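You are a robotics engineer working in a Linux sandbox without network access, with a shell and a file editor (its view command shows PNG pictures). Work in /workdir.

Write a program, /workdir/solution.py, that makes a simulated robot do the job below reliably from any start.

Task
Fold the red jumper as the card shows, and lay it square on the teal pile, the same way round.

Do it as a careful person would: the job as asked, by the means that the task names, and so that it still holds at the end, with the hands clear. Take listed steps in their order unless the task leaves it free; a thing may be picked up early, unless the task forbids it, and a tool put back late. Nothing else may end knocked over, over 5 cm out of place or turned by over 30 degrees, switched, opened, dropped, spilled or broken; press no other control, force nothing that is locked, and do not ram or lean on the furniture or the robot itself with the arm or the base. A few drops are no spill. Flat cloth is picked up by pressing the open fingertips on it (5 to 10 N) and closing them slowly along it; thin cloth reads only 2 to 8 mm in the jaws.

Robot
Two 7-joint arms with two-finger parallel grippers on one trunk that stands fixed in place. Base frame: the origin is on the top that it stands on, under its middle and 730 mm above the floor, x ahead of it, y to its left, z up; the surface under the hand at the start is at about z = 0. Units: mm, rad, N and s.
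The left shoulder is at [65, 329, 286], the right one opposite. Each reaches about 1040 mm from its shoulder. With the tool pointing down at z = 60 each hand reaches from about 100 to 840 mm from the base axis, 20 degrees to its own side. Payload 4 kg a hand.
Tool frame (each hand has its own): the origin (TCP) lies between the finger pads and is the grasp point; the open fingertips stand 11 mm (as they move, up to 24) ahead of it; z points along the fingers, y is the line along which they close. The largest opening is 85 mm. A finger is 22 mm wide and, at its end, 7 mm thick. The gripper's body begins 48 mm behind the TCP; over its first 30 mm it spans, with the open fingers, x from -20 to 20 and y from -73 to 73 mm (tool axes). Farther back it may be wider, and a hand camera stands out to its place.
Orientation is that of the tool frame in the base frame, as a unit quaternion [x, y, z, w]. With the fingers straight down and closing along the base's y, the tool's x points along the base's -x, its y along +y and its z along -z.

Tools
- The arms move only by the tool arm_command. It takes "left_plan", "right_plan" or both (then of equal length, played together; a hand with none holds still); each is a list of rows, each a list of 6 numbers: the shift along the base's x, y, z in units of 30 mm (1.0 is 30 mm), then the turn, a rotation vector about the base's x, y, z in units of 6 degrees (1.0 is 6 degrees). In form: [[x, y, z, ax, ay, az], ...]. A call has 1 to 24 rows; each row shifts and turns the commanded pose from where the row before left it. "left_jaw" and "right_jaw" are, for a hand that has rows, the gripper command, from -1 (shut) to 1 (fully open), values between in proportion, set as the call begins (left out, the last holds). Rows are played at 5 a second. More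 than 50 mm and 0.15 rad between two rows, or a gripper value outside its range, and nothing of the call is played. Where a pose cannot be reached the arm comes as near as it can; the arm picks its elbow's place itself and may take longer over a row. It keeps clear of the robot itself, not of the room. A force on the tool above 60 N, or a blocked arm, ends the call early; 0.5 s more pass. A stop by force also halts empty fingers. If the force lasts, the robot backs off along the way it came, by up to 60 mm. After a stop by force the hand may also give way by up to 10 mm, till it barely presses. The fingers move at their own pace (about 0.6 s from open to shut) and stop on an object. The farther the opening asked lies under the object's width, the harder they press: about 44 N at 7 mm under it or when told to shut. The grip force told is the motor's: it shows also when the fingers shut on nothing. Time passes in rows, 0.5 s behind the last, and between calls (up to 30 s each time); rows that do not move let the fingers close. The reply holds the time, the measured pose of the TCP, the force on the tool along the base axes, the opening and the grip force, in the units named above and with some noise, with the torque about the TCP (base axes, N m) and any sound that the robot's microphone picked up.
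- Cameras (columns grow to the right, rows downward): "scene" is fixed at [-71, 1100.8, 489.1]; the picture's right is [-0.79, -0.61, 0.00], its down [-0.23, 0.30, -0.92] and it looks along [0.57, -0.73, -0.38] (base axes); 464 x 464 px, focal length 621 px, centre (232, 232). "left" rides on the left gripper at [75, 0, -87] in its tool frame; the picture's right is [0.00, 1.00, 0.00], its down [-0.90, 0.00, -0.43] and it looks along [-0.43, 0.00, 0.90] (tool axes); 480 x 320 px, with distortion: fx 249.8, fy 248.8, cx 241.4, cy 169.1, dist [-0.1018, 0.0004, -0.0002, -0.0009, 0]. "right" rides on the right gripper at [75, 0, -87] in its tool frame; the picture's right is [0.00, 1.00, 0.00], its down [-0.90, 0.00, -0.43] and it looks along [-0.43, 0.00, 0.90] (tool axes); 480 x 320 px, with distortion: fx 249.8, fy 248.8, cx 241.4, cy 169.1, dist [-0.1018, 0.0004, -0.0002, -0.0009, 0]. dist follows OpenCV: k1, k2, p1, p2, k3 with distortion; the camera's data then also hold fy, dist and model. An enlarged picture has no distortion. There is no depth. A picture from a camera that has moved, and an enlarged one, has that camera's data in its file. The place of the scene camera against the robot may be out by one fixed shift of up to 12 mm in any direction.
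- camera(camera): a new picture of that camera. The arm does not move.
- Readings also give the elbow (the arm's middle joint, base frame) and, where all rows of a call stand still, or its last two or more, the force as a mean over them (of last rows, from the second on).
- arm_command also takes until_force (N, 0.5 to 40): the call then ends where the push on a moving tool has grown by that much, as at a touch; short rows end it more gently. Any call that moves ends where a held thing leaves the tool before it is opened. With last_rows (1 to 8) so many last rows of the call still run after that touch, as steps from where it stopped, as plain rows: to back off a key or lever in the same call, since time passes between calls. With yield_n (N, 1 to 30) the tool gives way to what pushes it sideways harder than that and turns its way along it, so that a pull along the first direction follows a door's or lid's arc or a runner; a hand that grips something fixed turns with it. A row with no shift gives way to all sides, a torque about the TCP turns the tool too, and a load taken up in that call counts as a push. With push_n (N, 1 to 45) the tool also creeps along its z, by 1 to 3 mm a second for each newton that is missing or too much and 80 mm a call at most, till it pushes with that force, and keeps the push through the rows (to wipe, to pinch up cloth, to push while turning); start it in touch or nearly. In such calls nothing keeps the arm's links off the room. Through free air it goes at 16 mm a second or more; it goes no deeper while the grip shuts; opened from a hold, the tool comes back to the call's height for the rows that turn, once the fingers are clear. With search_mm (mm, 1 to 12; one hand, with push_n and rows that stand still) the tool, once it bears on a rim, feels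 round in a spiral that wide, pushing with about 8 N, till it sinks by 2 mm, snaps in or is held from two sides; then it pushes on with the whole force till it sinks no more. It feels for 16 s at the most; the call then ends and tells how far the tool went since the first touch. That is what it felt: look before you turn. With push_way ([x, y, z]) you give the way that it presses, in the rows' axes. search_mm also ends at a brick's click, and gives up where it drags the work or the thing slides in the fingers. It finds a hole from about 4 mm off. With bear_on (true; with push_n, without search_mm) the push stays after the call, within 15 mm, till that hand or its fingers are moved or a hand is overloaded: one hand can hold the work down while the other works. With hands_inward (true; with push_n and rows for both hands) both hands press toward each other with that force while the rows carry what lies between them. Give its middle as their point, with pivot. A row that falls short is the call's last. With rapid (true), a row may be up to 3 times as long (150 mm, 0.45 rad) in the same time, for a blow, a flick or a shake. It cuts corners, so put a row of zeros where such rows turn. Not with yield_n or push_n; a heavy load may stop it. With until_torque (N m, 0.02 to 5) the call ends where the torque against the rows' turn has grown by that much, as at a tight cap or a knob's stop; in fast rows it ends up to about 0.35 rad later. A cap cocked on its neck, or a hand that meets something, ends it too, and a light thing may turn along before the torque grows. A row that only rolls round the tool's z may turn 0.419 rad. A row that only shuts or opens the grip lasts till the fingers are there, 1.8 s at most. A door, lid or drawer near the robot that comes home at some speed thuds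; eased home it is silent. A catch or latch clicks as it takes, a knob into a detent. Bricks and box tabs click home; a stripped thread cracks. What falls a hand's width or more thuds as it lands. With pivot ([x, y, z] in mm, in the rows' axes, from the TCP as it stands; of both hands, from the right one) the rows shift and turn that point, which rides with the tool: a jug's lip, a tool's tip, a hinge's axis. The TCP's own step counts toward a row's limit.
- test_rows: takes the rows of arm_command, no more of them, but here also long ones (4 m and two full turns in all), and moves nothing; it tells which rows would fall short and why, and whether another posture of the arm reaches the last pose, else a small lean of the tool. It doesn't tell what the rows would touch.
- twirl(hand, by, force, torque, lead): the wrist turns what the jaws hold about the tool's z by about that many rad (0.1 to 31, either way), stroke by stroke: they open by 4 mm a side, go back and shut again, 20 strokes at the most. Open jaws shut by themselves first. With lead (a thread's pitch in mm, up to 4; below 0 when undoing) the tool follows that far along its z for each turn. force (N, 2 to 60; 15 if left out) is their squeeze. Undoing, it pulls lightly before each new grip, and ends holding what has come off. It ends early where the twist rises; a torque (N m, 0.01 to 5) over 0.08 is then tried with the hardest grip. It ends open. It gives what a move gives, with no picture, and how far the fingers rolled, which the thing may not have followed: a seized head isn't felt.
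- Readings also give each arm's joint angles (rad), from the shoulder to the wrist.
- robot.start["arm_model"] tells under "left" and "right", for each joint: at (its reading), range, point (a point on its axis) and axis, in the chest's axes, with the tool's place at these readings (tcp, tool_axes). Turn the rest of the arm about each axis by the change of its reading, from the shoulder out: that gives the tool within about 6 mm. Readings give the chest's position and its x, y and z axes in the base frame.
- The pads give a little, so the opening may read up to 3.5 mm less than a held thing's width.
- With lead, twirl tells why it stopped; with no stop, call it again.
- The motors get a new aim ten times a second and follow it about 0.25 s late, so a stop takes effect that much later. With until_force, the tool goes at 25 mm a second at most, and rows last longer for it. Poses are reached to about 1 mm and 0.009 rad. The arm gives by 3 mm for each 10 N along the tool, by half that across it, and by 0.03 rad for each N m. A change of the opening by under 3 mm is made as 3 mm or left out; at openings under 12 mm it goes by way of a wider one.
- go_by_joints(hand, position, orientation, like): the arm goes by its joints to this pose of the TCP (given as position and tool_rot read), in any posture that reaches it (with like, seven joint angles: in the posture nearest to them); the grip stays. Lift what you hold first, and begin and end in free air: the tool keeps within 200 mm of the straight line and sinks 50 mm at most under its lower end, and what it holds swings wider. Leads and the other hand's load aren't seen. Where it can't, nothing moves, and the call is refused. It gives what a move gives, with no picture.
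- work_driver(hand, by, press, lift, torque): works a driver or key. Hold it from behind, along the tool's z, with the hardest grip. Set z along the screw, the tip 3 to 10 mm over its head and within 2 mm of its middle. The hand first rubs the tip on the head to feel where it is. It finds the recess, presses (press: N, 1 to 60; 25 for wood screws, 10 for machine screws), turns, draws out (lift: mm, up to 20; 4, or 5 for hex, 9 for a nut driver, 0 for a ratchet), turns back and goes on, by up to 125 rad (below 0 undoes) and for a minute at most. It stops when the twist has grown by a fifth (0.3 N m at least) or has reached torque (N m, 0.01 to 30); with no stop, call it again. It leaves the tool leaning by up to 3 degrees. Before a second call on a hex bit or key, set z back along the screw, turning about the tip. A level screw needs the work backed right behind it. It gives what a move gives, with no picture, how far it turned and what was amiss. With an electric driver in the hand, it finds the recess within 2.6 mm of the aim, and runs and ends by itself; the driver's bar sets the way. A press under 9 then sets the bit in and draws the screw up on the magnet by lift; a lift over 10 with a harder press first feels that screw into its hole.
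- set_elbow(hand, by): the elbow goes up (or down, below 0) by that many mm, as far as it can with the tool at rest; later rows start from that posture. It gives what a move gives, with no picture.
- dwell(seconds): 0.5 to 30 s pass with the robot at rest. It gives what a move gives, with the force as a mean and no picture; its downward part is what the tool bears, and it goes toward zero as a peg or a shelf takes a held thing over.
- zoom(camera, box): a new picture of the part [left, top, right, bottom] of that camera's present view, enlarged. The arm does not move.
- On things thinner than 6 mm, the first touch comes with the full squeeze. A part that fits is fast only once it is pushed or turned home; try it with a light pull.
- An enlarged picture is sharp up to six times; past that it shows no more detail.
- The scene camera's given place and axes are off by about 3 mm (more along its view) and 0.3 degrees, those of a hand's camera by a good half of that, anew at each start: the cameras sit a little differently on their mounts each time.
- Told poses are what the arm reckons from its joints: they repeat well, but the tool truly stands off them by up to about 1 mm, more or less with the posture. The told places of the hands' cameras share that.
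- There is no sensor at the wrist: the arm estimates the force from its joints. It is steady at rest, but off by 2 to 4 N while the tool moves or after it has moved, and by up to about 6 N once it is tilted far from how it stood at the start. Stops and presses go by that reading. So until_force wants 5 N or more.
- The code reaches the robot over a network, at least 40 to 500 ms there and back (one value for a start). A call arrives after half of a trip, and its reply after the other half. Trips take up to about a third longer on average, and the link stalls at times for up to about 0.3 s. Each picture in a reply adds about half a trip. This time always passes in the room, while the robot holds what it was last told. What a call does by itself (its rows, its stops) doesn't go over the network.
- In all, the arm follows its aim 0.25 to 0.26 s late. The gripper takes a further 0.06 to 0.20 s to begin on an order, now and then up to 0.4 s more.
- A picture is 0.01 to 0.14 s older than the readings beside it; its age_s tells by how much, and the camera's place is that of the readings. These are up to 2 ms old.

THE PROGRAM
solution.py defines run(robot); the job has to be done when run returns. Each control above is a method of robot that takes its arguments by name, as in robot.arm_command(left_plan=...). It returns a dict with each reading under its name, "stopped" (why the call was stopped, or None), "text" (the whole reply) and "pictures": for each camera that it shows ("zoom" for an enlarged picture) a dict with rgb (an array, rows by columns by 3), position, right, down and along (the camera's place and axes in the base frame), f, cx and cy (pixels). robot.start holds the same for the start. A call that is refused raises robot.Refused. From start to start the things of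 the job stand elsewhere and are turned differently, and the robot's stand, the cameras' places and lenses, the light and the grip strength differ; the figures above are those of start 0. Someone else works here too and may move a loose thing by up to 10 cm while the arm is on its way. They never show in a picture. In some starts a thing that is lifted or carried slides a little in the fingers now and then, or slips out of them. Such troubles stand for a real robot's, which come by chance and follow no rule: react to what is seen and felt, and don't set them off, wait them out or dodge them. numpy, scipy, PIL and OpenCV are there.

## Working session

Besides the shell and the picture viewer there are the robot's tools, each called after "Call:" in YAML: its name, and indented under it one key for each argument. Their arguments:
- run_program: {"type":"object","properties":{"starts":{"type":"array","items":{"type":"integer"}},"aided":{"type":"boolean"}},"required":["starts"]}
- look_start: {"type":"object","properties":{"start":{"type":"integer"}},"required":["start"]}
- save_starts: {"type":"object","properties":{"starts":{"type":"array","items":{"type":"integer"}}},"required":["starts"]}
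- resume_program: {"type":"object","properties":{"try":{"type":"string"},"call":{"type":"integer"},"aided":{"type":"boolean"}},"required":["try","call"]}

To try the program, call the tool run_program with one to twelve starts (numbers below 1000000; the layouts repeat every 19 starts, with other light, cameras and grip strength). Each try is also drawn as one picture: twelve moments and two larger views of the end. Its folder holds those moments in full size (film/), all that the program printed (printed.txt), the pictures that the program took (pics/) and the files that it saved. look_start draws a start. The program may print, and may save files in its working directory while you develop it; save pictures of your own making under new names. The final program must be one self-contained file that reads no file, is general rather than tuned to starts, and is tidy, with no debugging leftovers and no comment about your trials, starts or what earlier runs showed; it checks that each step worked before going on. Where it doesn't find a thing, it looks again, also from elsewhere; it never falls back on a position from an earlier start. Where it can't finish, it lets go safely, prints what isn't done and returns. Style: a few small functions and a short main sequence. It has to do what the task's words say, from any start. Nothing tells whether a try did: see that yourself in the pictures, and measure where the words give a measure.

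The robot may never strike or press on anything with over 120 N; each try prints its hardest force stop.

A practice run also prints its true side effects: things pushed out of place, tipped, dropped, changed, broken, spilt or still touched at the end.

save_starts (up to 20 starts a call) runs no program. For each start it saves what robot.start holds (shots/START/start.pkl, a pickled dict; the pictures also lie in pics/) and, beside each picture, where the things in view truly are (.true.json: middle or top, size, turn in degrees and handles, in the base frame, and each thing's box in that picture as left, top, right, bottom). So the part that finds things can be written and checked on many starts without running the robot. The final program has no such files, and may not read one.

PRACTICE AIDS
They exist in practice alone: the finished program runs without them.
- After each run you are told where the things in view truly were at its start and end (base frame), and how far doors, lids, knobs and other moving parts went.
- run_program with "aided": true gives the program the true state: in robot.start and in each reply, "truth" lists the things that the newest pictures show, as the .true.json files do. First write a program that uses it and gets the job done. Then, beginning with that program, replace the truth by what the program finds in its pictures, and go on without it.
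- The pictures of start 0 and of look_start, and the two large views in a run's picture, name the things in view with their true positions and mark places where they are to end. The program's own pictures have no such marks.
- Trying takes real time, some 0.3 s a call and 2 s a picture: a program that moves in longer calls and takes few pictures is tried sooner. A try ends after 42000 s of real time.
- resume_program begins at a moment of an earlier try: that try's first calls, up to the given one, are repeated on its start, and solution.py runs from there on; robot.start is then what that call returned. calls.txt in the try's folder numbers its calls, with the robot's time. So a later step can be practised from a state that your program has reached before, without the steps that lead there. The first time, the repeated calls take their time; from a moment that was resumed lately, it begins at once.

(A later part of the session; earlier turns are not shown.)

View /workdir/my/m.png

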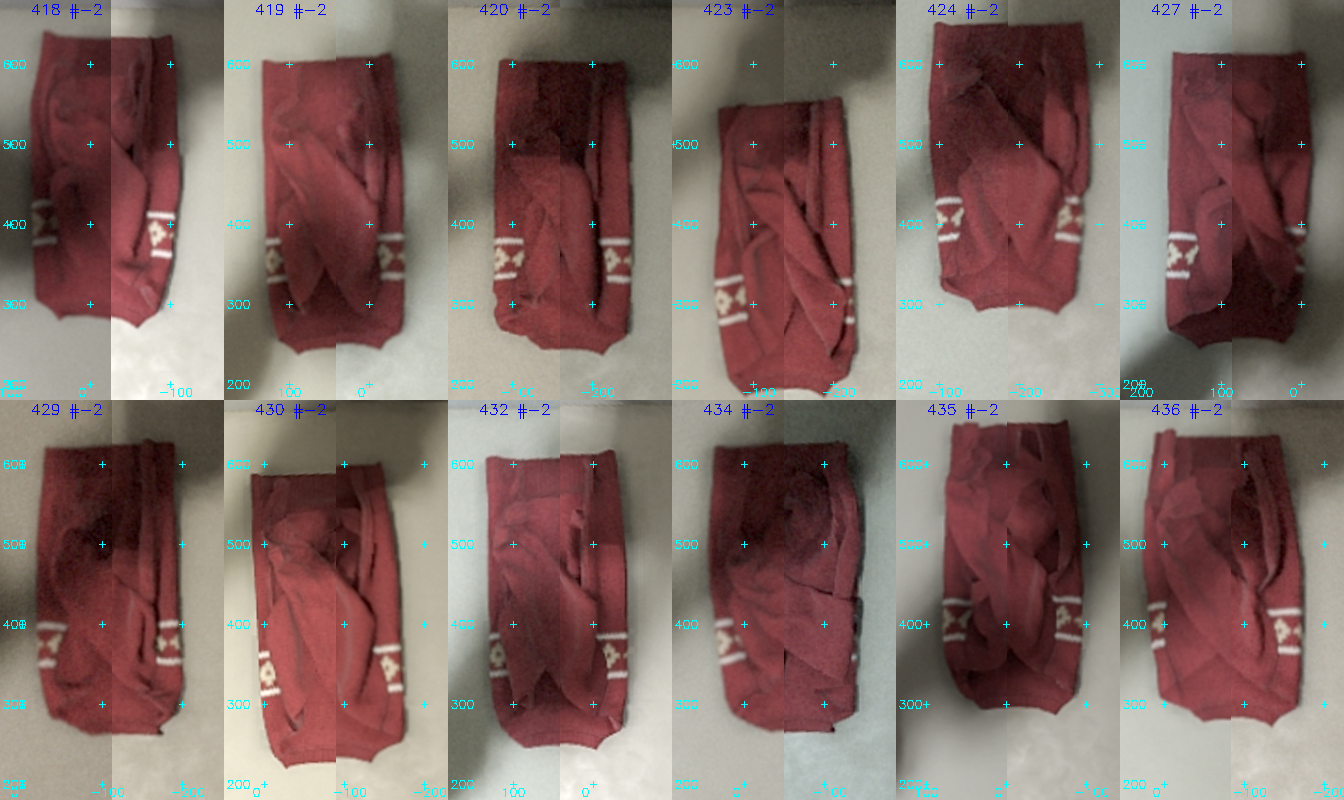

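```bash
cd /workdir && wc -l src/*.py && cat src/a_motion.py src/v.py src/z_dev.py
```

```text
  259 src/a_motion.py
  120 src/b_vision.py
   88 src/c_hands.py
  319 src/d_steps.py
    4 src/v.py
   35 src/x_air.py
   52 src/z_dev.py
  877 total
"""Folds the red jumper as the card shows and lays it on the teal pile.

Lengths are in mm and angles in degrees. A pose is that of the shut fingertips:
x, y, z, the heading of the hand's camera, and how far the tool points off the
vertical along x and y. On the jumper, u runs from the neck to the hem and v to
the robot's left.
"""
import cv2
import numpy as np
from scipy.spatial.transform import Rotation, Slerp

HANDS = ('left', 'right')
SIDE = {'left': 1, 'right': -1}
OTHER = {'left': 'right', 'right': 'left'}

UPPER_ARM, FOREARM, HAND, TIP = 421, 314, 334, 24
CARD_HALF, CARD_HEIGHT, CARD_SLOPE = 210, 265, 0.5
CARD_TO_WALL, SHELF_DEPTH, SHELF_HEIGHT = 223, 250, 608
NEAREST, FARTHEST, MOST_BEND = 256, 722, 1.94


class Trouble(Exception):
    """A step did not work."""


# ---------------------------------------------------------------- geometry

def unit(angle):
    return np.array([np.cos(np.radians(angle)), np.sin(np.radians(angle))])


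def bearing(vector):
    return np.degrees(np.arctan2(vector[1], vector[0]))


def wrap(angle, period=360):
    return (angle + period / 2) % period - period / 2


def length(vectors):
    return np.linalg.norm(vectors, axis=-1, keepdims=True)


class Frame:
    """Axes u, v on the table."""

    def __init__(self, origin, angle):
        self.origin, self.angle = np.array(origin, float), angle
        self.u, self.v = unit(angle), unit(angle + 90)

    def at(self, u, v):
        return self.origin + u * self.u + v * self.v

    def local(self, points):
        return (points - self.origin) @ np.array([self.u, self.v]).T


def pose(xy, z, heading, lean=(0, 0)):
    return np.array([*xy, z, heading, *lean], float)


def shifted(p, xy=(0, 0), z=0):
    return p + pose(xy, z, 0)


def rotation(p):
    lean = np.stack([p[..., 5], -p[..., 4], 0 * p[..., 4]], -1)
    turn = Rotation.from_rotvec(p[..., 3:4] * [0, 0, 1], degrees=True)
    return Rotation.from_rotvec(lean, degrees=True) * turn * Rotation.from_quat([1, 0, 0, 0])


def shoulder(hand):
    return np.array([60, 330 * SIDE[hand], 286.0])


def wrist_at(p):
    return p[..., :3] - rotation(p).apply([0, 0, HAND])


def hand_parts(path, wrist):
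    """The middles of the gripper's body and of its camera."""
    body = path[:, :3] + (wrist - path[:, :3]) / 3
    return body, body + 75 * np.c_[unit(path[:, 3]).T, 0 * path[:, 3]]


def drawn_back(width):
    """How far the open fingertips stand behind the shut ones."""
    return np.interp(width, [0, 20, 40, 60, 85], [0, 0.4, 2.1, 5.6, 13])


def elbow_at(hand, wrist, swing):
    """Where the elbow is when it is swung outward by that angle from its highest place."""
    reach = length(wrist - shoulder(hand))
    along = (wrist - shoulder(hand)) / reach
    out = np.cross([0, 0, 1], along)
    out /= length(out)
    foot = (UPPER_ARM ** 2 - FOREARM ** 2 + reach ** 2) / (2 * reach)
    radius = np.sqrt(np.maximum(UPPER_ARM ** 2 - foot ** 2, 1))
    up, aside = unit(swing)
    return shoulder(hand) + foot * along + radius * (up * np.cross(along, out) + aside * SIDE[hand] * out)


def joint_angles(hand, p, swing):
    wrist = wrist_at(p)
    elbow = elbow_at(hand, wrist, swing)
    upper = elbow - shoulder(hand)
    ahead = np.sign(upper[:2] @ (wrist - shoulder(hand))[:2])
    j1, j2 = np.radians(bearing(ahead * upper)), ahead * np.arccos(upper[2] / UPPER_ARM)
    link = Rotation.from_euler('ZY', [j1, j2])
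    fore = link.inv().apply(wrist - elbow)
    j3, j4 = np.radians(bearing(fore)), np.arccos(fore[2] / length(fore)[0])
    link = link * Rotation.from_euler('ZY', [j3, j4])
    j5, j6, j7 = (link.inv() * rotation(p)).as_euler('ZYZ')
    k = SIDE[hand]
    return np.array([-k * j1, j2, k * j3, j4, k * j5, j6, k * wrap(j7 - np.pi, 2 * np.pi)])


# ---------------------------------------------------------------- moving

class Arms:
    """Moves the hands along paths and keeps wrists and elbows clear of the room."""

    def __init__(self, robot):
        self.robot, self.state = robot, robot.start
        self.card = None
        self.heading, self.sunk = {}, dict.fromkeys(HANDS, 0)
        for hand in HANDS:
            azimuth = bearing(np.array(self.state[hand + '_position']) - shoulder(hand))
            self.heading[hand] = azimuth - SIDE[hand] * np.degrees(self.state[hand + '_joint angles'][6])

    @property
    def wall(self):
        return self.card[0] + CARD_TO_WALL

    def pose(self, hand):
        tool = Rotation.from_quat(self.state[hand + '_tool_rot'])
        axis = tool.apply([0, 0, 1])
        lean = unit(bearing(axis)) * np.degrees(np.arccos(np.clip(-axis[2], -1, 1)))
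        upright = Rotation.from_rotvec([-lean[1], lean[0], 0], degrees=True) * tool
        heading = self.heading[hand] + wrap(bearing(upright.apply([1, 0, 0])) - self.heading[hand])
        return np.array([*(self.state[hand + '_position'] + TIP * axis + self.sunk[hand]), heading, *lean])

    def width(self, hand):
        return self.state[hand + '_width']

    def overlap(self, points, radius):
        """How far, along x, balls at these points reach into the wall, its shelf or the card."""
        x, y, z = (points + [radius, 0, 0]).T
        shelf = np.minimum(x - (self.wall - SHELF_DEPTH), 3 * (z + radius - SHELF_HEIGHT))
        card = np.min([x + radius / 4 - self.card[0] - CARD_SLOPE * np.minimum(z, CARD_HEIGHT),
                       2 * (CARD_HEIGHT + radius - z), 2 * (CARD_HALF + radius - abs(y - self.card[1]))], 0)
        return np.max([x - self.wall, shelf, card, 0 * x], 0)

    def wrist_push(self, hand, paths, wrists):
        """The shift that takes the wrist into reach, and it and the camera away from all that they could meet."""
        tips, wrist = paths[hand][:, :3], wrists[hand]
        (body, camera), (other_body, other_camera) = (hand_parts(paths[h], wrists[h]) for h in (hand, OTHER[hand]))
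        reach = length(wrist - shoulder(hand))
        push = (wrist - shoulder(hand)) / reach * (np.clip(reach, NEAREST, FARTHEST) - reach)
        push[:, 0] -= np.maximum(self.overlap(wrist, 68), 3 * self.overlap(camera, 26))
        for h, part, room in ((hand, 0.4, 130), (OTHER[hand], 0.4, 135), (OTHER[hand], 1, 175)):
            off = (tips + part * (wrist - tips) - shoulder(h)) * [1, 1, 0]
            push[:, :1] += np.maximum(room - length(off), 0) / part
        forearm = (wrist - elbow_at(hand, wrist, 0)) / FOREARM
        bend = np.arccos(np.clip((forearm * (tips - wrist)).sum(1, keepdims=True) / HAND, -1, 1))
        push -= forearm * 150 * np.maximum(bend - MOST_BEND, 0)
        for off, room in ((wrist - wrists[OTHER[hand]], 175), (camera - other_body, 88), (body - other_camera, 88)):
            push += off / length(off) * np.maximum(room - length(off), 0) * 88 / room
        return push

    def eased(self, paths):
        """The tool's turns along the paths, leant no more than the wrists need."""
        count = len(next(iter(paths.values())))
        both = {h: paths.get(h, np.tile(self.pose(h), (count, 1))) for h in HANDS}
        wanted = {h: -rotation(both[h]).apply([0, 0, 1]) for h in HANDS}
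        wrist = {h: both[h][:, :3] + HAND * wanted[h] for h in HANDS}
        for _ in range(150):
            for h, path in paths.items():
                back = wrist[h] + 0.6 * self.wrist_push(h, both, wrist) - path[:, :3]
                wrist[h][1:] = (path[:, :3] + HAND * back / length(back))[1:]
        turns = {}
        for h, path in paths.items():
            back = (wrist[h] - path[:, :3]) / HAND
            least = np.c_[np.cross(wanted[h], back), 1 + (wanted[h] * back).sum(1)]
            turns[h] = Rotation.from_quat(least) * rotation(path)
        return turns

    def leant(self, hand, p):
        """The pose, leant across the fingers where that brings it into reach and leaves both tips level."""
        def cost(q):
            reach = length(wrist_at(q) - shoulder(hand))[0]
            return abs(reach - np.clip(reach, NEAREST, FARTHEST)) + 2 * length(q - p)[0]
        return min((p + pose((0, 0), 0, 0, a * unit(p[3])) for a in range(-28, 29)), key=cost)

    def touching(self, goals, width, press):
        """The goals at the height where the lowest fingertip is that far into the table."""
        turns = self.eased({h: np.array([shifted(g, z=-press - g[2])] * 2) for h, g in goals.items()})
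        corners = [[x, y * (width / 2 + 7), -drawn_back(width)] for x in (-11, 11) for y in (-1, 1)]
        return {h: pose(g[:2], -press - turns[h][1].apply(corners)[:, 2].min(), g[3], g[4:]) for h, g in goals.items()}

    def rows(self, goals, step, turn):
        """Places and turns of the tool, one for each row, through the goals."""
        knots = len(next(iter(goals.values())))
        fine = np.linspace(0, knots, 24 * knots + 1)
        paths = {h: np.array([np.interp(fine, range(knots + 1), c) for c in np.vstack([self.pose(h), g]).T]).T
                 for h, g in goals.items()}
        for h, path in paths.items():
            out = path[1:, :3] - shoulder(h)
            path[1:, :2] -= (out / length(out) * np.maximum(length(out) - (FARTHEST + HAND - 6), 0))[:, :2]
        turns = self.eased(paths)
        places = {h: paths[h][:, :3] - turns[h].apply([0, 0, TIP]) for h in paths}
        cost = [length(np.diff(places[h], axis=0))[:, 0] / step for h in paths]
        cost += [np.degrees((turns[h][1:] * turns[h][:-1].inv()).magnitude()) / turn for h in paths]
        clock = np.r_[0, np.cumsum(np.max(cost, 0) + 1e-6)]
        stops = clock[::24]
        ticks = np.concatenate([[0]] + [np.linspace(a, b, int(np.ceil(b - a)) + 1)[1:] for a, b in zip(stops, stops[1:])])
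        return {h: (np.array([np.interp(ticks, clock, c) for c in places[h].T]).T,
                    Slerp(clock, turns[h])(np.minimum(ticks, clock[-1]))) for h in paths}

    def move(self, goals, jaw=None, step=48, turn=8, pressing=False):
        """Takes each hand in goals through its pose or list of poses, both in step."""
        goals = {h: np.reshape(g, (-1, 6)) for h, g in goals.items()}
        rows = self.rows(goals, step, turn)
        count = len(next(iter(rows.values()))[0]) - 1
        size = -(-count // -(-count // 24))
        for first in range(0, count, size):
            call, last = {}, min(first + size, count)
            for h, (places, turns) in rows.items():
                spins = (turns[first + 1:last + 1] * turns[first:last].inv()).as_rotvec(degrees=True)
                call[h + '_plan'] = np.c_[np.diff(places[first:last + 1], axis=0) / 30, spins / 6].tolist()
                if jaw is not None:
                    call[h + '_jaw'] = jaw / 42.5 - 1
            self.state = self.robot.arm_command(**call)
            for h, (places, turns) in rows.items():
                self.sunk[h] = (places[last] - self.state[h + '_position']) * (pressing and not self.state['stopped'])
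                for aim in turns[first + 1:last + 1].apply([1, 0, 0]):
                    self.heading[h] += wrap(bearing(aim) - self.heading[h])
            miss = max(length(places[last] - self.state[h + '_position'])[0] for h, (places, _) in rows.items())
            if miss > 30:
                raise Trouble(f"a move ended {miss:.0f} mm short ({self.state['stopped'] or 'out of reach'})")

    def hold(self, hands, jaw):
        self.move({h: self.pose(h) for h in hands}, jaw)

    def unwind(self, hand, heading=None):
        """Brings a free arm into its plain posture, elbow up, and turns the hand to that heading."""
        p = self.pose(hand)
        p[3] = p[3] if heading is None else heading
        like = joint_angles(hand, p, 0)
        if abs(like - self.state[hand + '_joint angles']).max() > 0.45:
            try:
                self.state = self.robot.go_by_joints(hand=hand, position=self.state[hand + '_position'],
                                                     orientation=rotation(p).as_quat().tolist(), like=like.tolist())
                self.heading[hand] = p[3]
            except self.robot.Refused:
                self.move({hand: p})

    def picture(self, camera):
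        return self.robot.camera(camera=camera)['pictures'][camera]
V=dict(half=308,z1=180,hem_a=24,spread=3,pull=20,flip_z=7,cuff_v=48,untwist=0,land=30,bite=30,tilt=7,press=1.5,short=6,roll=-45,out_z=60,out_roll=-45,strokes=(0,),stroke_z=67,pat_u=-55,pat_z=58)
V.update({0:dict(flip_z=5,untwist=1),1:dict(out_z=63,out_roll=-15),2:dict(land=18,flip_z=5),5:dict(untwist=1,strokes=(55,0,-55)),6:dict(tilt=11,out_z=63,out_roll=-15,flip_z=5),
 9:dict(land=18,tilt=11,untwist=1),11:dict(bite=24,out_z=63,out_roll=-15),12:dict(tilt=3,press=3,flip_z=5),14:dict(tilt=11,strokes=(55,0,-55),flip_z=5),16:dict(untwist=1,out_z=60,out_roll=-8,flip_z=5),
 17:dict(bite=24,untwist=1,strokes=(55,0,-55)),18:dict(land=40,bite=24)}.get(START%19,{}))


# ================================================================ dev
import os, time, builtins, traceback
START=int(os.getcwd().split('start')[-1].split('_')[0]) if 'start' in os.getcwd() else int(os.environ.get('START',17))
_log=open('log.txt','a') if 'start' in os.getcwd() else None
_t0=time.time()
np.set_printoptions(suppress=True,precision=1,linewidth=200,legacy='1.25')
def say(*a): builtins.print(*a,file=_log,flush=True)
def swing(arms,h):
    w=wrist_at(arms.pose(h)); return min(range(-90,91,2),key=lambda a:length(elbow_at(h,w,a)-arms.state[h+'_elbow']))
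def log(arms,tag,q=False):
    r=arms.state; arms.tag=tag; ps={h:arms.pose(h) for h in HANDS}
    for h in HANDS: ps[h][:3]-=arms.sunk[h]
    say(f"[{tag}] t={r['time_s']} real={time.time()-_t0:.0f}",*[f"{h[0]}:{ps[h].round().astype(int).tolist()} F{np.round(r[h+'_wrist_force']).astype(int).tolist()} w{r[h+'_width']} sw{swing(arms,h)}" for h in HANDS])
    if q:
        for h in HANDS: say('     ',h,r[h+'_joint angles'],r[h+'_elbow'])
class Spy:
    def __init__(s,robot): s.r=robot; s.start=robot.start; s.Refused=robot.Refused; s.known={}; s.n=0
    def __getattr__(s,name):
        def call(**kw):
            try: r=getattr(s.r,name)(**kw)
            except s.Refused as e: say('   REFUSED',name,e); raise
            for t in r.get('truth',[]): s.known[t['name']+(' top' if t['centre'][2]>30 and 'teal' in t['name'] else '')]=t
            bad=[f'{k}: {v}' for k,v in r.items() if 'out of reach' in k]
            if r.get('stopped') or bad: say('   TROUBLE',name,r.get('stopped'),bad,[(r[h+'_position'],r[h+'_joint angles'],r[h+'_elbow']) for h in HANDS])
            return r
        return call
def show_truth(arms):
    t=arms.robot.known.get('red jumper')
    if t: say('    truth',*[f"{k}={np.array(t[k]).astype(int).tolist()}" for k in ('centre','own_corners','neck','top_z') if k in t],t.get('lies_open'))
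def snap(arms,*cams):
    for c in cams: arms.picture(c)
def widths(q):
    out=[]
    for u in (30,55,100,160,220,280,340):
        try: out.append(f'{u}:{edge(q,1,1,u-8,u+8):.0f}/{edge(q,1,-1,u-8,u+8):.0f}')
        except Trouble: pass
    return ' '.join(out)+f' ends {q[:,0].min():.0f} {q[:,0].max():.0f}'
def report(arms,pile,last=False):
    picture=look_down(arms,pile.origin)
    q=pile.local(largest_patch(sample(picture,redness(picture),GRID,76)>RED,15)); log(arms,'end')
    t=arms.robot.known.get('red jumper'); more=''
    if t: more=f"neck {pile.local(np.array(t['neck'][:2]))} z{t['neck'][2]} top {t['top_z']} cz {t['centre'][2]}"
    say('RESULT u',*[f'{edge(q,0,k,-70,70):.0f}' for k in (-1,1)],'v',*[f'{edge(q,1,k,-70,70):.0f}' for k in (-1,1)],'box',q.min(0),q.max(0),more,'pile',*pile.origin.round(),round(pile.angle))
    if t: say('    corners',pile.local(np.array(t['corners'])[:,:2]).round().tolist())
    if last:
        arms.move({'left':pose(pile.at(-10,170),100,pile.angle+90,-50*pile.v)},jaw=85); arms.picture('left'); arms.picture('scene')
_run=run
def run(robot):
    try: _run(robot)
    except Exception: say(traceback.format_exc())
```

```bash
cd /workdir && cat src/b_vision.py
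```

```text
# ---------------------------------------------------------------- seeing

RED, TEAL, PILE_HEIGHT = 0.17, -0.08, 51
BODY_LENGTH, SHOULDER_OUT = 355, 152
FOLD_AT_SHOULDER, FOLD_AT_HEM = 89, 80
GRID = np.stack(np.meshgrid(np.arange(0, 780, 2.0), np.arange(-640, 900, 2.0), indexing='ij'), -1)


def project(picture, points):
    off = points - np.array(picture['position'])
    depth = np.maximum(off @ picture['along'], 1e-3)
    x, y = off @ picture['right'] / depth, off @ picture['down'] / depth
    k1, k2, p1, p2, k3 = picture.get('dist', np.zeros(5))
    r = np.minimum(x * x + y * y, 2.5)
    gain = 1 + r * (k1 + r * (k2 + r * k3))
    x, y = x * gain + 2 * p1 * x * y + p2 * (r + 2 * x * x), y * gain + p1 * (r + 2 * y * y) + 2 * p2 * x * y
    return picture['cx'] + picture['f'] * x, picture['cy'] + picture.get('fy', picture['f']) * y


def redness(picture):
    """Above zero on red cloth and below it on teal, whatever the light."""
    rgb = cv2.GaussianBlur(picture['rgb'].astype(np.float32), (0, 0), 0.7)
    rgb *= 150 / np.percentile(rgb[:190].reshape(-1, 3), 60, axis=0)
    return (rgb[..., 0] - rgb[..., 1]) / (rgb.sum(-1) + 25)


def sample(picture, image, xy, z):
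    """The image's values at a grid of places; 0 where they are out of view."""
    points = np.dstack([xy, np.broadcast_to(z, xy.shape[:2])])
    column, row = (a.astype(np.float32) for a in project(picture, points))
    return cv2.remap(image, column, row, cv2.INTER_LINEAR)


def largest_patch(mask, gap=3):
    """The table points of the largest connected part of a mask on GRID."""
    mask = cv2.morphologyEx(mask.astype(np.uint8), cv2.MORPH_CLOSE, np.ones((gap, gap), np.uint8))
    count, labels, stats, _ = cv2.connectedComponentsWithStats(mask)
    return GRID[labels == 1 + np.argmax(stats[1:, 4])] if count > 1 else np.empty((0, 2))


def find_card(picture, near=None):
    """The middle of the card's foot, from its four red figures; None if they don't show."""
    feet = GRID[120::2, 320::2]
    figures = [(y, z) for y in (-108, -92, 92, 108) for z in (93, 113, 180, 215)]
    blanks = [(y, z) for y in (-160, -45, 0, 45, 160) for z in (103, 160)] + [(y, z) for y in (-100, 100) for z in (60, 143)]
    red = np.clip(redness(picture) / 0.12, 0, 1).astype(np.float32)
    on, off = (np.mean([sample(picture, red, feet + [CARD_SLOPE * z, y], z) for y, z in spots], 0)
               for spots in (figures, blanks))
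    score = cv2.GaussianBlur(on - off, (0, 0), 1.5)
    if near is not None:
        score[length(feet - near)[..., 0] > 115] = 0
    return feet[np.unravel_index(np.argmax(score), score.shape)] if score.max() > 0.25 else None


def find_pile(picture):
    """The frame of the teal pile seen from above, u toward its collar; None if it is not all in view."""
    red = sample(picture, redness(picture), GRID, PILE_HEIGHT - 6)
    teal = largest_patch(red < TEAL, 15)
    if len(teal) < 100:
        return None
    centre, size, angle = cv2.minAreaRect(teal.astype(np.float32))
    if not 165 < min(size) <= max(size) < 225:
        return None
    frames = [Frame(centre, wrap(angle + turn + 2)) for turn in (0, 90, 180, 270)]
    inside = (abs(frames[0].local(GRID)) < 72).all(-1)
    band = GRID[inside & (red > 0.4 * np.median(red[inside]))]
    return min(frames, key=lambda f: f.local(band)[:, 0].mean() + f.local(band)[:, 0].std())


def find_tip(points, direction):
    """The middle of the cloth's outermost tip in that direction."""
    if not len(points):
        raise Trouble('the red jumper is out of view')
    tip = points[np.argmax(points @ unit(direction))]
    return points[length(points - tip)[:, 0] < 40].mean(0)


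def edge(points, axis, sign, low, high):
    """The cloth's usual outer limit along one axis, between two values of the other."""
    across = points[:, 1 - axis]
    strips = [points[(across >= a) & (across < a + 4), axis] for a in np.arange(low, high, 4)]
    limits = [(sign * strip).max() for strip in strips if len(strip)]
    if not limits:
        raise Trouble('the jumper does not lie as it should')
    return sign * (np.median(limits) + 0.7)


def sides(points, u):
    """The left and the right edge of the jumper's body at u."""
    body = points[abs(points[:, 1]) < 185]
    return np.array([edge(body, 1, k, u - 8, u + 8) for k in (1, -1)])


def find_body(points):
    """The frame of the spread jumper, from its hem and its sides."""
    body = Frame((0, np.median(points[points[:, 0] > points[:, 0].max() - 100, 1])), 0)
    back = np.array([-150, -120, -90, -60, -30])
    for _ in range(3):
        local = body.local(points)
        hem = edge(local, 0, 1, -70, 70)
        slope, v = np.polyfit(back, [sides(local, hem + b).mean() for b in back], 1)
        skew = (edge(local, 0, 1, v - 95, v - 35) - edge(local, 0, 1, v + 35, v + 95)) / 130
        angle = body.angle + bearing([1, 0.6 * slope + 0.4 * skew])
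        body = Frame(body.at(hem, v) - BODY_LENGTH * unit(angle), angle)
    return body


def find_cuff(points, k):
    """The middle of the end of the sleeve that lies out to side k, and the sleeve's direction."""
    root = np.array([96, 40 * k])
    sleeve = points[k * points[:, 1] > max(FOLD_AT_SHOULDER + 15, (k * points[:, 1]).max() - 70)] - root
    if len(sleeve) < 20:
        raise Trouble('the cuff was not found')
    end = sleeve[length(sleeve)[:, 0] > length(sleeve).max() - 45]
    along = end @ unit(bearing(end.mean(0)))
    reach = np.percentile(along, 97)
    direction = bearing(end[along > reach - 22].mean(0))
    return root + reach * unit(direction), direction
```

```bash
cd /workdir && cat src/c_hands.py
```

```text
# ---------------------------------------------------------------- handling and looking

def arc(start, end, rise, count=6):
    """Poses over an arch from one pose to another."""
    part = np.linspace(0, np.pi, count + 1)[1:, None]
    return start + (end - start) * (1 - np.cos(part)) / 2 + np.sin(part) * pose((0, 0), rise, 0)


def pinch(arms, grips, width, inward=(0, 0), press=0.5):
    """Presses the open fingertips on the cloth and shuts them, the outer one sliding inward to the grip."""
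    slide = np.array(inward) * width / 2
    if any(arms.overlap(g[:3], 40) for g in grips.values()):
        raise Trouble('the jumper lies too near to the wall or the card')
    for again in range(3):
        grips = {h: arms.leant(h, shifted(g, again * 3 * np.array(inward))) for h, g in grips.items()}
        down = arms.touching({h: shifted(g, -slide) for h, g in grips.items()}, width, press + again)
        arms.move({h: [shifted(g, z=np.clip(arms.pose(h)[2], 60, 150)), shifted(g, z=50)] for h, g in down.items()}, jaw=width)
        arms.move(down, step=25, pressing=True)
        log(arms, 'down')  # dev
        arms.move({h: [g, g] for h, g in arms.touching(grips, 0, press + again).items()}, jaw=0, step=20, pressing=True)
        log(arms, 'shut')  # dev
        grips = {h: g for h, g in grips.items() if arms.width(h) < 1.2}
        if not grips:
            return
        arms.hold(grips, width)
        arms.move({h: shifted(arms.pose(h), z=60) for h in grips})
    raise Trouble('the fingers did not catch the cloth')


def check_held(arms, hands):
    if any(arms.width(h) < 0.7 for h in hands):
        raise Trouble('the jumper slipped out of the fingers')


def let_go(arms, hands, way, width=26):
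    """Opens the fingers, strokes the edge flat along that way and lifts them."""
    log(arms, 'laid')  # dev
    arms.hold(hands, width)
    arms.move({h: [shifted(arms.pose(h), way, 9), shifted(arms.pose(h), way, 75)] for h in hands})


def put_down(arms):
    """Lowers whatever the hands hold, opens them and lifts them clear."""
    holding = [h for h in HANDS if 0.7 < arms.width(h) < 20]
    for goal, hands, jaw in ((lambda p: shifted(p, z=min(100 - p[2], 0)), holding, None), (lambda p: p, HANDS, 40),
                             (lambda p: shifted(p, (-15, 0), max(170 - p[2], 0)), HANDS, 40)):
        try:
            if hands:
                arms.move({h: goal(arms.pose(h)) for h in hands}, jaw)
        except Trouble:
            continue


def aside(arms, hand, y):
    """A pose where the hand waits on its own side of the line y."""
    return pose((arms.wall - 360, y + 330 * SIDE[hand]), 220, 45 * SIDE[hand])


def outward(hand, xy):
    """The heading that puts the camera on the hand's own side, as far as its wrist turns."""
    k = SIDE[hand]
    return k * min(90, 138 + k * bearing(xy - shoulder(hand)[:2]))


def look(arms, y, level=8):
    """The table points that the jumper covers, each half seen by the hand above it."""
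    ways = {}
    for h, k in SIDE.items():
        p, xy = arms.pose(h), np.array([min(arms.wall - 360, 350), y + 130 * k])
        back = (np.clip(p[0], xy[0] - 60, xy[0] + 40), y + k * max(k * (p[1] - y), 130))
        ways[h] = [shifted(p, z=max(100 - p[2], 0)), pose(back, max(p[2], 170), outward(h, xy)),
                   pose(xy, 380, outward(h, xy), (0, 6 * k))]
    arms.move(ways, jaw=40)
    log(arms, 'look')  # dev
    for h in HANDS:
        arms.unwind(h)
    left, right = (sample(p, redness(p), GRID, level) for p in map(arms.picture, HANDS))
    show_truth(arms)  # dev
    arms.move({h: shifted(arms.pose(h), z=-210) for h in HANDS})
    return largest_patch(np.where(GRID[..., 1] > y, left, right) > RED)


def look_down(arms, xy):
    """A picture from straight above that place, taken with the left hand leant clear of the shelf."""
    arms.move({'left': pose(xy + [38, -50], 300, 90, (20, 12))})
    return arms.picture('left')
```

```bash
cd /workdir && cat src/d_steps.py
```

```text
# ---------------------------------------------------------------- finding the things

def locate_card(arms):
    """Finds the card, and with it the wall, and lowers the hands clear of the shelf."""
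    for camera in ('scene', 'left', 'right', 'scene'):
        card = find_card(arms.picture(camera))
        if card is not None:
            break
    else:
        raise Trouble('the card was not found')
    arms.card = card - [30, 0]
    arms.move({h: pose((min(p[0], arms.wall - 310), p[1]), 180, p[3]) for h, p in zip(HANDS, map(arms.pose, HANDS))}, jaw=40)
    for h, k in SIDE.items():
        arms.unwind(h, 60 * k)


def locate_pile(arms):
    """Looks for the pile from above, in front of the card, and measures the card from there too."""
    scene = arms.picture('scene')
    teal = largest_patch(sample(scene, redness(scene), GRID, 40) < TEAL, 9)
    before_card = arms.card - [170, 0]
    for xy in [teal.mean(0)] * (len(teal) > 100) + [before_card + [0, y] for y in (0, -130, 130)]:
        picture = look_down(arms, xy)
        card, pile = find_card(picture, arms.card), find_pile(picture)
        arms.card = arms.card if card is None else card
        if pile is not None:
            return pile
    raise Trouble('the teal pile was not found')


def locate_cuffs(arms):
    """Looks at the heap from both sides and gives the grips on its two outermost tips."""
    scene = arms.picture('scene')
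    free = (GRID[..., 0] < arms.wall - 50) & (GRID[..., 1] < arms.card[1] - 200)
    heap = largest_patch((sample(scene, redness(scene), GRID, 45) > RED) & free)
    heap = heap if len(heap) > 300 else look(arms, 0)
    if len(heap) < 300:
        raise Trouble('the red jumper was not found')
    middle, half = heap.mean(0) + [30, 0], 110
    for _ in range(5):
        spots = {h: middle + [0, half * k] for h, k in SIDE.items()}
        arms.move({h: pose(xy, 180, outward(h, xy)) for h, xy in spots.items()})
        log(arms, 'heap')  # dev
        left, right = (find_tip(largest_patch(sample(p, redness(p), GRID, 8) > RED), way)
                       for p, way in zip(map(arms.picture, HANDS), (85, -62)))
        off, wider = (left + right) / 2 - middle, max((left - right)[1] / 2 + 25, 110) - half
        middle, half = middle + off, half + wider
        say('    tips', left, right, off)  # dev
        if abs(off[1]) < 30 and abs(off[0]) < 80 and wider < 30:
            ahead = bearing(left - right) - 90
            return {'left': pose(left + 10 * unit(ahead), 0, ahead - 120), 'right': pose(right + 10 * unit(ahead), 0, ahead - 67)}
    raise Trouble('the cuffs were not found')


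def clear_line(arms, pile):
    """A line along x with room for the spread sleeves on both sides."""
    corner = min(pile.at(u, v)[1] for u in (-92, 92) for v in (-92, 92))
    return Frame((0, min(max(-10, arms.card[1] - 645), arms.card[1] - 445, corner - 355)), 0)


# ---------------------------------------------------------------- the steps, each with its fault in mm

def lay_out(arms, line, points):
    """Hangs the jumper by its cuffs and draws it onto the table, the hem folded back toward the robot."""
    grips, y = locate_cuffs(arms), line.origin[1] + 35
    for h in HANDS:
        arms.unwind(h, grips[h][3])
    pinch(arms, grips, 30, press=-0.5)
    show_truth(arms)  # dev
    x = min(330, arms.wall - 380)
    arms.move({h: [shifted(g, (-25, 0), 100), pose((x + 60, (g[1] + y + 335 * k) / 2), 200, 20 - 20 * k),
                   pose((x, y + 335 * k), 330, 90)] for (h, g), k in zip(grips.items(), (1, -1))})
    log(arms, 'up')  # dev
    check_held(arms, HANDS)

    def draw(*way):
        arms.move({h: [pose((x, y + half * k), z, 90 - 20 * k, (lean, 0)) for x, half, z, lean in way] for h, k in SIDE.items()})
    end = min(430, arms.wall - 280)
    draw((125, V['half'], 315, -28))
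    arms.hold(HANDS, None)
    draw((130, V['half'], V['z1'], -27), (end - 17, V['half'] + 4, 35, 0), (end, V['half'] + 4, 12, 0))
    log(arms, 'drawn')  # dev
    arms.hold(HANDS, 50)


def lay_out_fault(points):
    depth = edge(points, 0, 1, -60, 60) - edge(points, 0, -1, -60, 60)
    return max(520 - np.ptp(points[:, 1]), abs(depth - 205) - 45)


def turn_hem_out(arms, line, points):
    """Takes the hem by its corners and lays it over, away from the robot."""
    if lay_out_fault(points) > 25:
        raise Trouble('the corners of the hem were not found')
    middle = np.median(points[:, 1])
    points = points[abs(points[:, 1] - middle) < 180]
    crease, grips = edge(points, 0, 1, middle - 90, middle + 90), {}
    outer = 'left' if line.at(0, middle)[1] > 0 else 'right'
    for h, k in SIDE.items():
        v = points[np.argmax(points @ [-1, 0.8 * k]), 1] - 16 * k
        xy = line.at(edge(points, 0, -1, v - 10, v + 10) + V['hem_a'], v)
        grips[h] = pose(xy, 0, outward(h, xy) if h == outer else 90 * SIDE[outer], (4, 0))
    say('    hem', *[g[:2] for g in grips.values()], crease)  # dev
    pinch(arms, grips, 34, line.u)
    x, y = (grips['left'] + grips['right'])[:2] / 2
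    half, radius = length((grips['left'] - grips['right'])[:2])[0] / 2 + V['spread'], np.clip(crease - x, 170, 190)
    way = [(x + 0.3 * radius, 0.5 * radius, 0), (crease, 0.95 * radius, 0), (crease + 0.7 * radius, 0.65 * radius, 0),
           (min(crease + radius + V['pull'], arms.wall - 100), 8, -10)]

    def draw(*way):
        arms.move({h: [pose((x, y + half * k), z, 90 * SIDE[outer], (lean, 0)) for x, z, lean in way] for h, k in SIDE.items()})
    draw(*way)
    log(arms, 'flipped')  # dev
    arms.hold(HANDS, 22)
    draw(*[(way[-1][0] + x, V['flip_z'], 0) for x in (12, 24, 36)])


def spread_fault(points):
    middle = np.median(points[:, 1])
    hem = min(edge(points, 0, 1, middle + v - 10, middle + v + 10) for v in (-70, 70))
    return 310 - (hem - points[:, 0].min())


def side_excess(points, k):
    """How far that side stands out beyond its fold line, at the shoulder and at the hem."""
    return (max(k * sides(points, 48)) - FOLD_AT_SHOULDER - 18,
            max(k * sides(points, BODY_LENGTH - 17)) - FOLD_AT_HEM - 18)


def fold_side(arms, body, points, hand):
    """Folds that hand's side of the body in, by the shoulder and the corner of the hem."""
    k, y, other = SIDE[hand], body.origin[1], OTHER[hand]
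    inward, folds = -k * body.v, []
    for excess, (u, out, line, z, lean) in zip(side_excess(points, k), (
            (62, SHOULDER_OUT, FOLD_AT_SHOULDER, 16, 6),
            (BODY_LENGTH - 17, min(max(k * sides(points, BODY_LENGTH - 17)), 140), FOLD_AT_HEM, 11, 0))):
        flap = out - 26 - line
        grip = pose(body.at(u, k * (line + flap)), 0, body.angle, 6 * inward)
        if excess > 0 or side_excess(points, k)[1] > 0:
            folds.append((grip, pose(body.at(u, k * (line - max(flap, 12))), z, body.angle, -25 * inward + lean * body.u), max(flap, 8) + 10))
    jobs = dict(zip((hand, other), folds))
    if other in jobs:
        arms.move({hand: shifted(folds[0][0], (0, 30 * k), 130), other: pose((arms.wall - 210, y - 130 * k), 170, body.angle)})
        arms.move({other: shifted(folds[1][0], z=100)})
    else:
        arms.move({hand: shifted(folds[0][0], z=150), other: aside(arms, other, y)})
    pinch(arms, {h: job[0] for h, job in jobs.items()}, 36, inward)
    arms.move({h: arc(arms.pose(h), *job[1:]) for h, job in jobs.items()}, step=30)
    let_go(arms, jobs, 22 * inward)
    if other in jobs:
        arms.move({other: pose((arms.wall - 240, y - 160 * k), 170, 0), hand: pose((folds[0][0][0], y + 160 * k), 150, 0)})


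def side_fault(points, hand):
    return max(side_excess(points, SIDE[hand]))


def lay_sleeve(arms, body, points, hand):
    """Swings the sleeve over by its cuff and lays it down along the body."""
    k = SIDE[hand]
    cuff, direction = find_cuff(points, k)
    root, start = np.array([42, k * (2 * FOLD_AT_SHOULDER - SHOULDER_OUT)]), cuff - 24 * unit(direction)
    (du, dv), radius = start - root, length(start - root)[0]
    final = -k * np.degrees(np.arcsin(min((abs(root[1]) + V['cuff_v']) / radius, 0.5)))
    heading, turn, along = body.angle + direction - 90 * k, 180 * k - direction + final, unit(body.angle + final)
    if V['untwist'] and k > 0:
        heading, turn = max(heading - 180, bearing(body.at(*start) - shoulder(hand)[:2]) - 160), turn + 180
    inward = -unit(body.angle + direction)
    grip = pose(body.at(*start), 0, heading, 6 * inward)
    arms.move({hand: shifted(grip, z=130), OTHER[hand]: aside(arms, OTHER[hand], body.origin[1])})
    pinch(arms, {hand: grip}, 36, inward)
    way = [pose(body.at(*(root + [du - 4, out * dv])), up * abs(dv), heading + part * turn)
           for out, up, part in ((0.88, 0.3, 0.05), (0.58, 0.7, 0.25), (0, 0.9, 0.5))]
    for part in (0.35, 0.7):
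        ray = (1 - part) * np.array([du, 0, abs(dv)]) + part * radius * np.array([*unit(final), 0])
        ray *= 0.93 * radius / length(ray)
        way.append(pose(body.at(*(root + ray[:2])), ray[2] + 8, heading + turn * (1 + part) / 2, -15 * part * along))
    way.append(pose(body.at(*(root + (radius - 3) * unit(final))), 15, heading + turn, -20 * along))
    arms.move({hand: way}, step=35)
    let_go(arms, [hand], 25 * along)


def sleeve_fault(points, hand):
    return np.sort(SIDE[hand] * points[:, 1])[-40] - 125


def fold_hem(arms, body, points):
    """Folds the hem up to the shoulders."""
    upper, lower = sides(points, 55).mean(), sides(points, BODY_LENGTH - 14).mean()
    u = points[abs(points[:, 1] - upper) < 60, 0].min() + V['land'] + 26
    hem = {h: edge(points, 0, 1, lower + 62 * k - 10, lower + 62 * k + 10) - 26 for h, k in SIDE.items()}
    arms.move({h: pose((arms.wall - 320, body.origin[1] + 130 * k), 160, 90 * k) for h, k in SIDE.items()})
    pinch(arms, {h: pose(body.at(hem[h], lower + 62 * k), 0, body.angle + 90 * k, -6 * body.u - 10 * k * body.v)
                 for h, k in SIDE.items()}, 36, -body.u)
    arms.move({h: arc(arms.pose(h), pose(body.at(u, upper + 62 * k), 23, body.angle + 90 * k, 22 * body.u - 10 * k * body.v),
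                      0.43 * (hem[h] - u), 8) for h, k in SIDE.items()}, step=35)
    let_go(arms, HANDS, -25 * body.u, 28)


def hem_fault(points):
    return np.ptp(points[:, 0]) - 225


def repeat(arms, frame, points, step, fault, *hand):
    """Does a step until a new look shows that it worked, and gives the jumper's points in the frame."""
    for _ in range(3):
        try:
            step(arms, frame, points, *hand)
        except Trouble:
            say(traceback.format_exc())  # dev
            put_down(arms)
        points = frame.local(look(arms, frame.origin[1]))
        say('   ', step.__name__, *hand, 'fault', round(fault(points, *hand)), widths(points))  # dev
        if fault(points, *hand) <= 0:
            return points
    if fault(points, *hand) > 25:
        raise Trouble(f"the step '{step.__name__.replace('_', ' ')}' did not work")
    return points


def carry(arms, way, jaw=0):
    """Takes the two hands side by side through (place, height of the lowest fingertip, direction, lean along it)."""
    goals = [arms.touching({h: pose(Frame(xy, angle).at(0, 64 * k), 0, angle + 90, lean * unit(angle) - (1 + 11 * k) * unit(angle + 90))
                            for h, k in SIDE.items()}, jaw, -z) for xy, z, angle, lean in way]
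    arms.move({h: [goal[h] for goal in goals] for h in HANDS}, jaw, step=35, turn=6)


def take_packet(arms, packet, width):
    """Pinches all layers at the collar end, one hand after the other so that each can stand upright."""
    grips = {h: pose(packet.at(0, 64 * k), 0, packet.angle + 90, V['tilt'] * packet.u) for h, k in SIDE.items()}
    second, first = sorted(HANDS, key=lambda h: length(grips[h][:2] - shoulder(h)[:2])[0])
    arms.move({h: pose((arms.wall - 380, packet.origin[1] + 160 * k), 170, 90 if k > 0 else 0) for h, k in SIDE.items()})
    arms.unwind('right', 90)
    arms.unwind('left')
    pinch(arms, {first: grips[first]}, width, packet.u, V['press'])
    lean = arms.leant(second, shifted(grips[second], -width / 2 * packet.u))[4:] - 20 * SIDE[first] * packet.v
    arms.move({first: pose(grips[first][:2], 17, packet.angle + 90, lean)})
    pinch(arms, {second: grips[second]}, width, packet.u, V['press'])


def turn_onto_pile(arms, body, points, pile):
    """Lifts the folded jumper by its collar end and lays it over onto the pile, face up."""
    top, end, bite = points[:, 0].min(), edge(points, 0, 1, -40, 40), V['land'] + V['bite']
    middle = (sides(points, top + 90).mean() + sides(points, end - 30).mean()) / 2
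    packet, hang = Frame(body.at(top + bite, middle), body.angle), end - top - bite + 5
    take_packet(arms, packet, bite + 4)
    carry(arms, [(packet.at(u, 0), z, packet.angle, 0) for u, z in ((15, 60), (55, 125), (80, 175), (80, 235))])
    log(arms, 'lifted'); snap(arms, 'left'); show_truth(arms)  # dev
    check_held(arms, HANDS)
    carry(arms, [((max(arms.wall - 400, 250), (packet.origin[1] + pile.origin[1]) / 2), 250, pile.angle / 2, 0),
                 (pile.at(-20, 0), 255, pile.angle, 0), (pile.at(-95, 0), hang + 85, pile.angle, 0)])
    log(arms, 'over'); snap(arms, 'scene')  # dev
    last = hang - (end - top) / 2 - V['short']
    carry(arms, [(pile.at(-95 + on * (last + 95), 0), 63 + up * (hang - 8), pile.angle, V['roll'] * min(1.3 * on, 1))
                 for on, up in ((0.03, 1), (0.3, 0.83), (0.62, 0.55), (0.88, 0.24), (1, 0))])
    log(arms, 'placed'); snap(arms, 'scene'); show_truth(arms)  # dev
    carry(arms, [(pile.at(last, 0), 59, pile.angle, V['roll'])], 28)
    carry(arms, [(pile.at(last + u, 0), z, pile.angle, lean) for u, z, lean in
                 ((25, V['out_z'], V['out_roll']), (bite + 5, V['out_z'] - 2, V['out_roll']), (bite + 5, 150, -10))], 28)
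    arms.move({'right': aside(arms, 'right', pile.origin[1] - 100) + pose((0, 0), 0, 90), 'left': pose(pile.at(0, 40), 240, 90)})


def smooth(arms, pile):
    """Pins the chest with one finger and strokes the collar end out flat with the other."""
    def spread(v, width, z):
        return pose(pile.at(width / 2, v), z - width / 20 - drawn_back(width), pile.angle + 90, -6 * pile.u)
    for v in V['strokes']:
        arms.move({'left': spread(v, 14, 130)}, jaw=14)
        for width in (14, 38, 62, 85):
            arms.move({'left': spread(v, width, V['stroke_z'])}, jaw=width, step=25, pressing=True)
        log(arms, 'stroked')  # dev
        arms.move({'left': spread(v, 85, 140)})


def pat(arms, pile):
    """Presses the fold flat."""
    for v in (48, -48):
        spot = pose(pile.at(V['pat_u'], v), V['pat_z'], pile.angle, -10 * pile.u)
        arms.move({'left': shifted(spot, z=70)}, jaw=48)
        arms.move({'left': [spot, spot]}, step=25)
        log(arms, 'pat')  # dev
        arms.move({'left': shifted(spot, z=70)})


def fold_jumper(arms):
    locate_card(arms)
    pile = locate_pile(arms)
    line = clear_line(arms, pile)
    say('variant', V, 'card', arms.card, 'pile', pile.origin, pile.angle, 'y', line.origin[1])  # dev
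    points = repeat(arms, line, None, lay_out, lay_out_fault)
    points = repeat(arms, line, points, turn_hem_out, spread_fault) + line.origin
    body = find_body(points)
    points = body.local(points)
    say('    frame', body.origin, body.angle, widths(points))  # dev
    for hand in HANDS:
        points = repeat(arms, body, points, fold_side, side_fault, hand)
        points = repeat(arms, body, points, lay_sleeve, sleeve_fault, hand)
    points = repeat(arms, body, points, fold_hem, hem_fault)
    pile = locate_pile(arms)
    turn_onto_pile(arms, body, points, pile)
    report(arms, pile)  # dev
    smooth(arms, pile)
    report(arms, pile)  # dev
    pat(arms, pile)
    report(arms, pile, True)  # dev


def run(robot):
    arms = Arms(robot)
    arms = Arms(Spy(robot))  # dev
    try:
        fold_jumper(arms)
    except (Trouble, robot.Refused) as trouble:
        say(traceback.format_exc())  # dev
        if arms.card is not None:
            put_down(arms)
        print(f'The jumper is not folded onto the pile: {trouble}')
```

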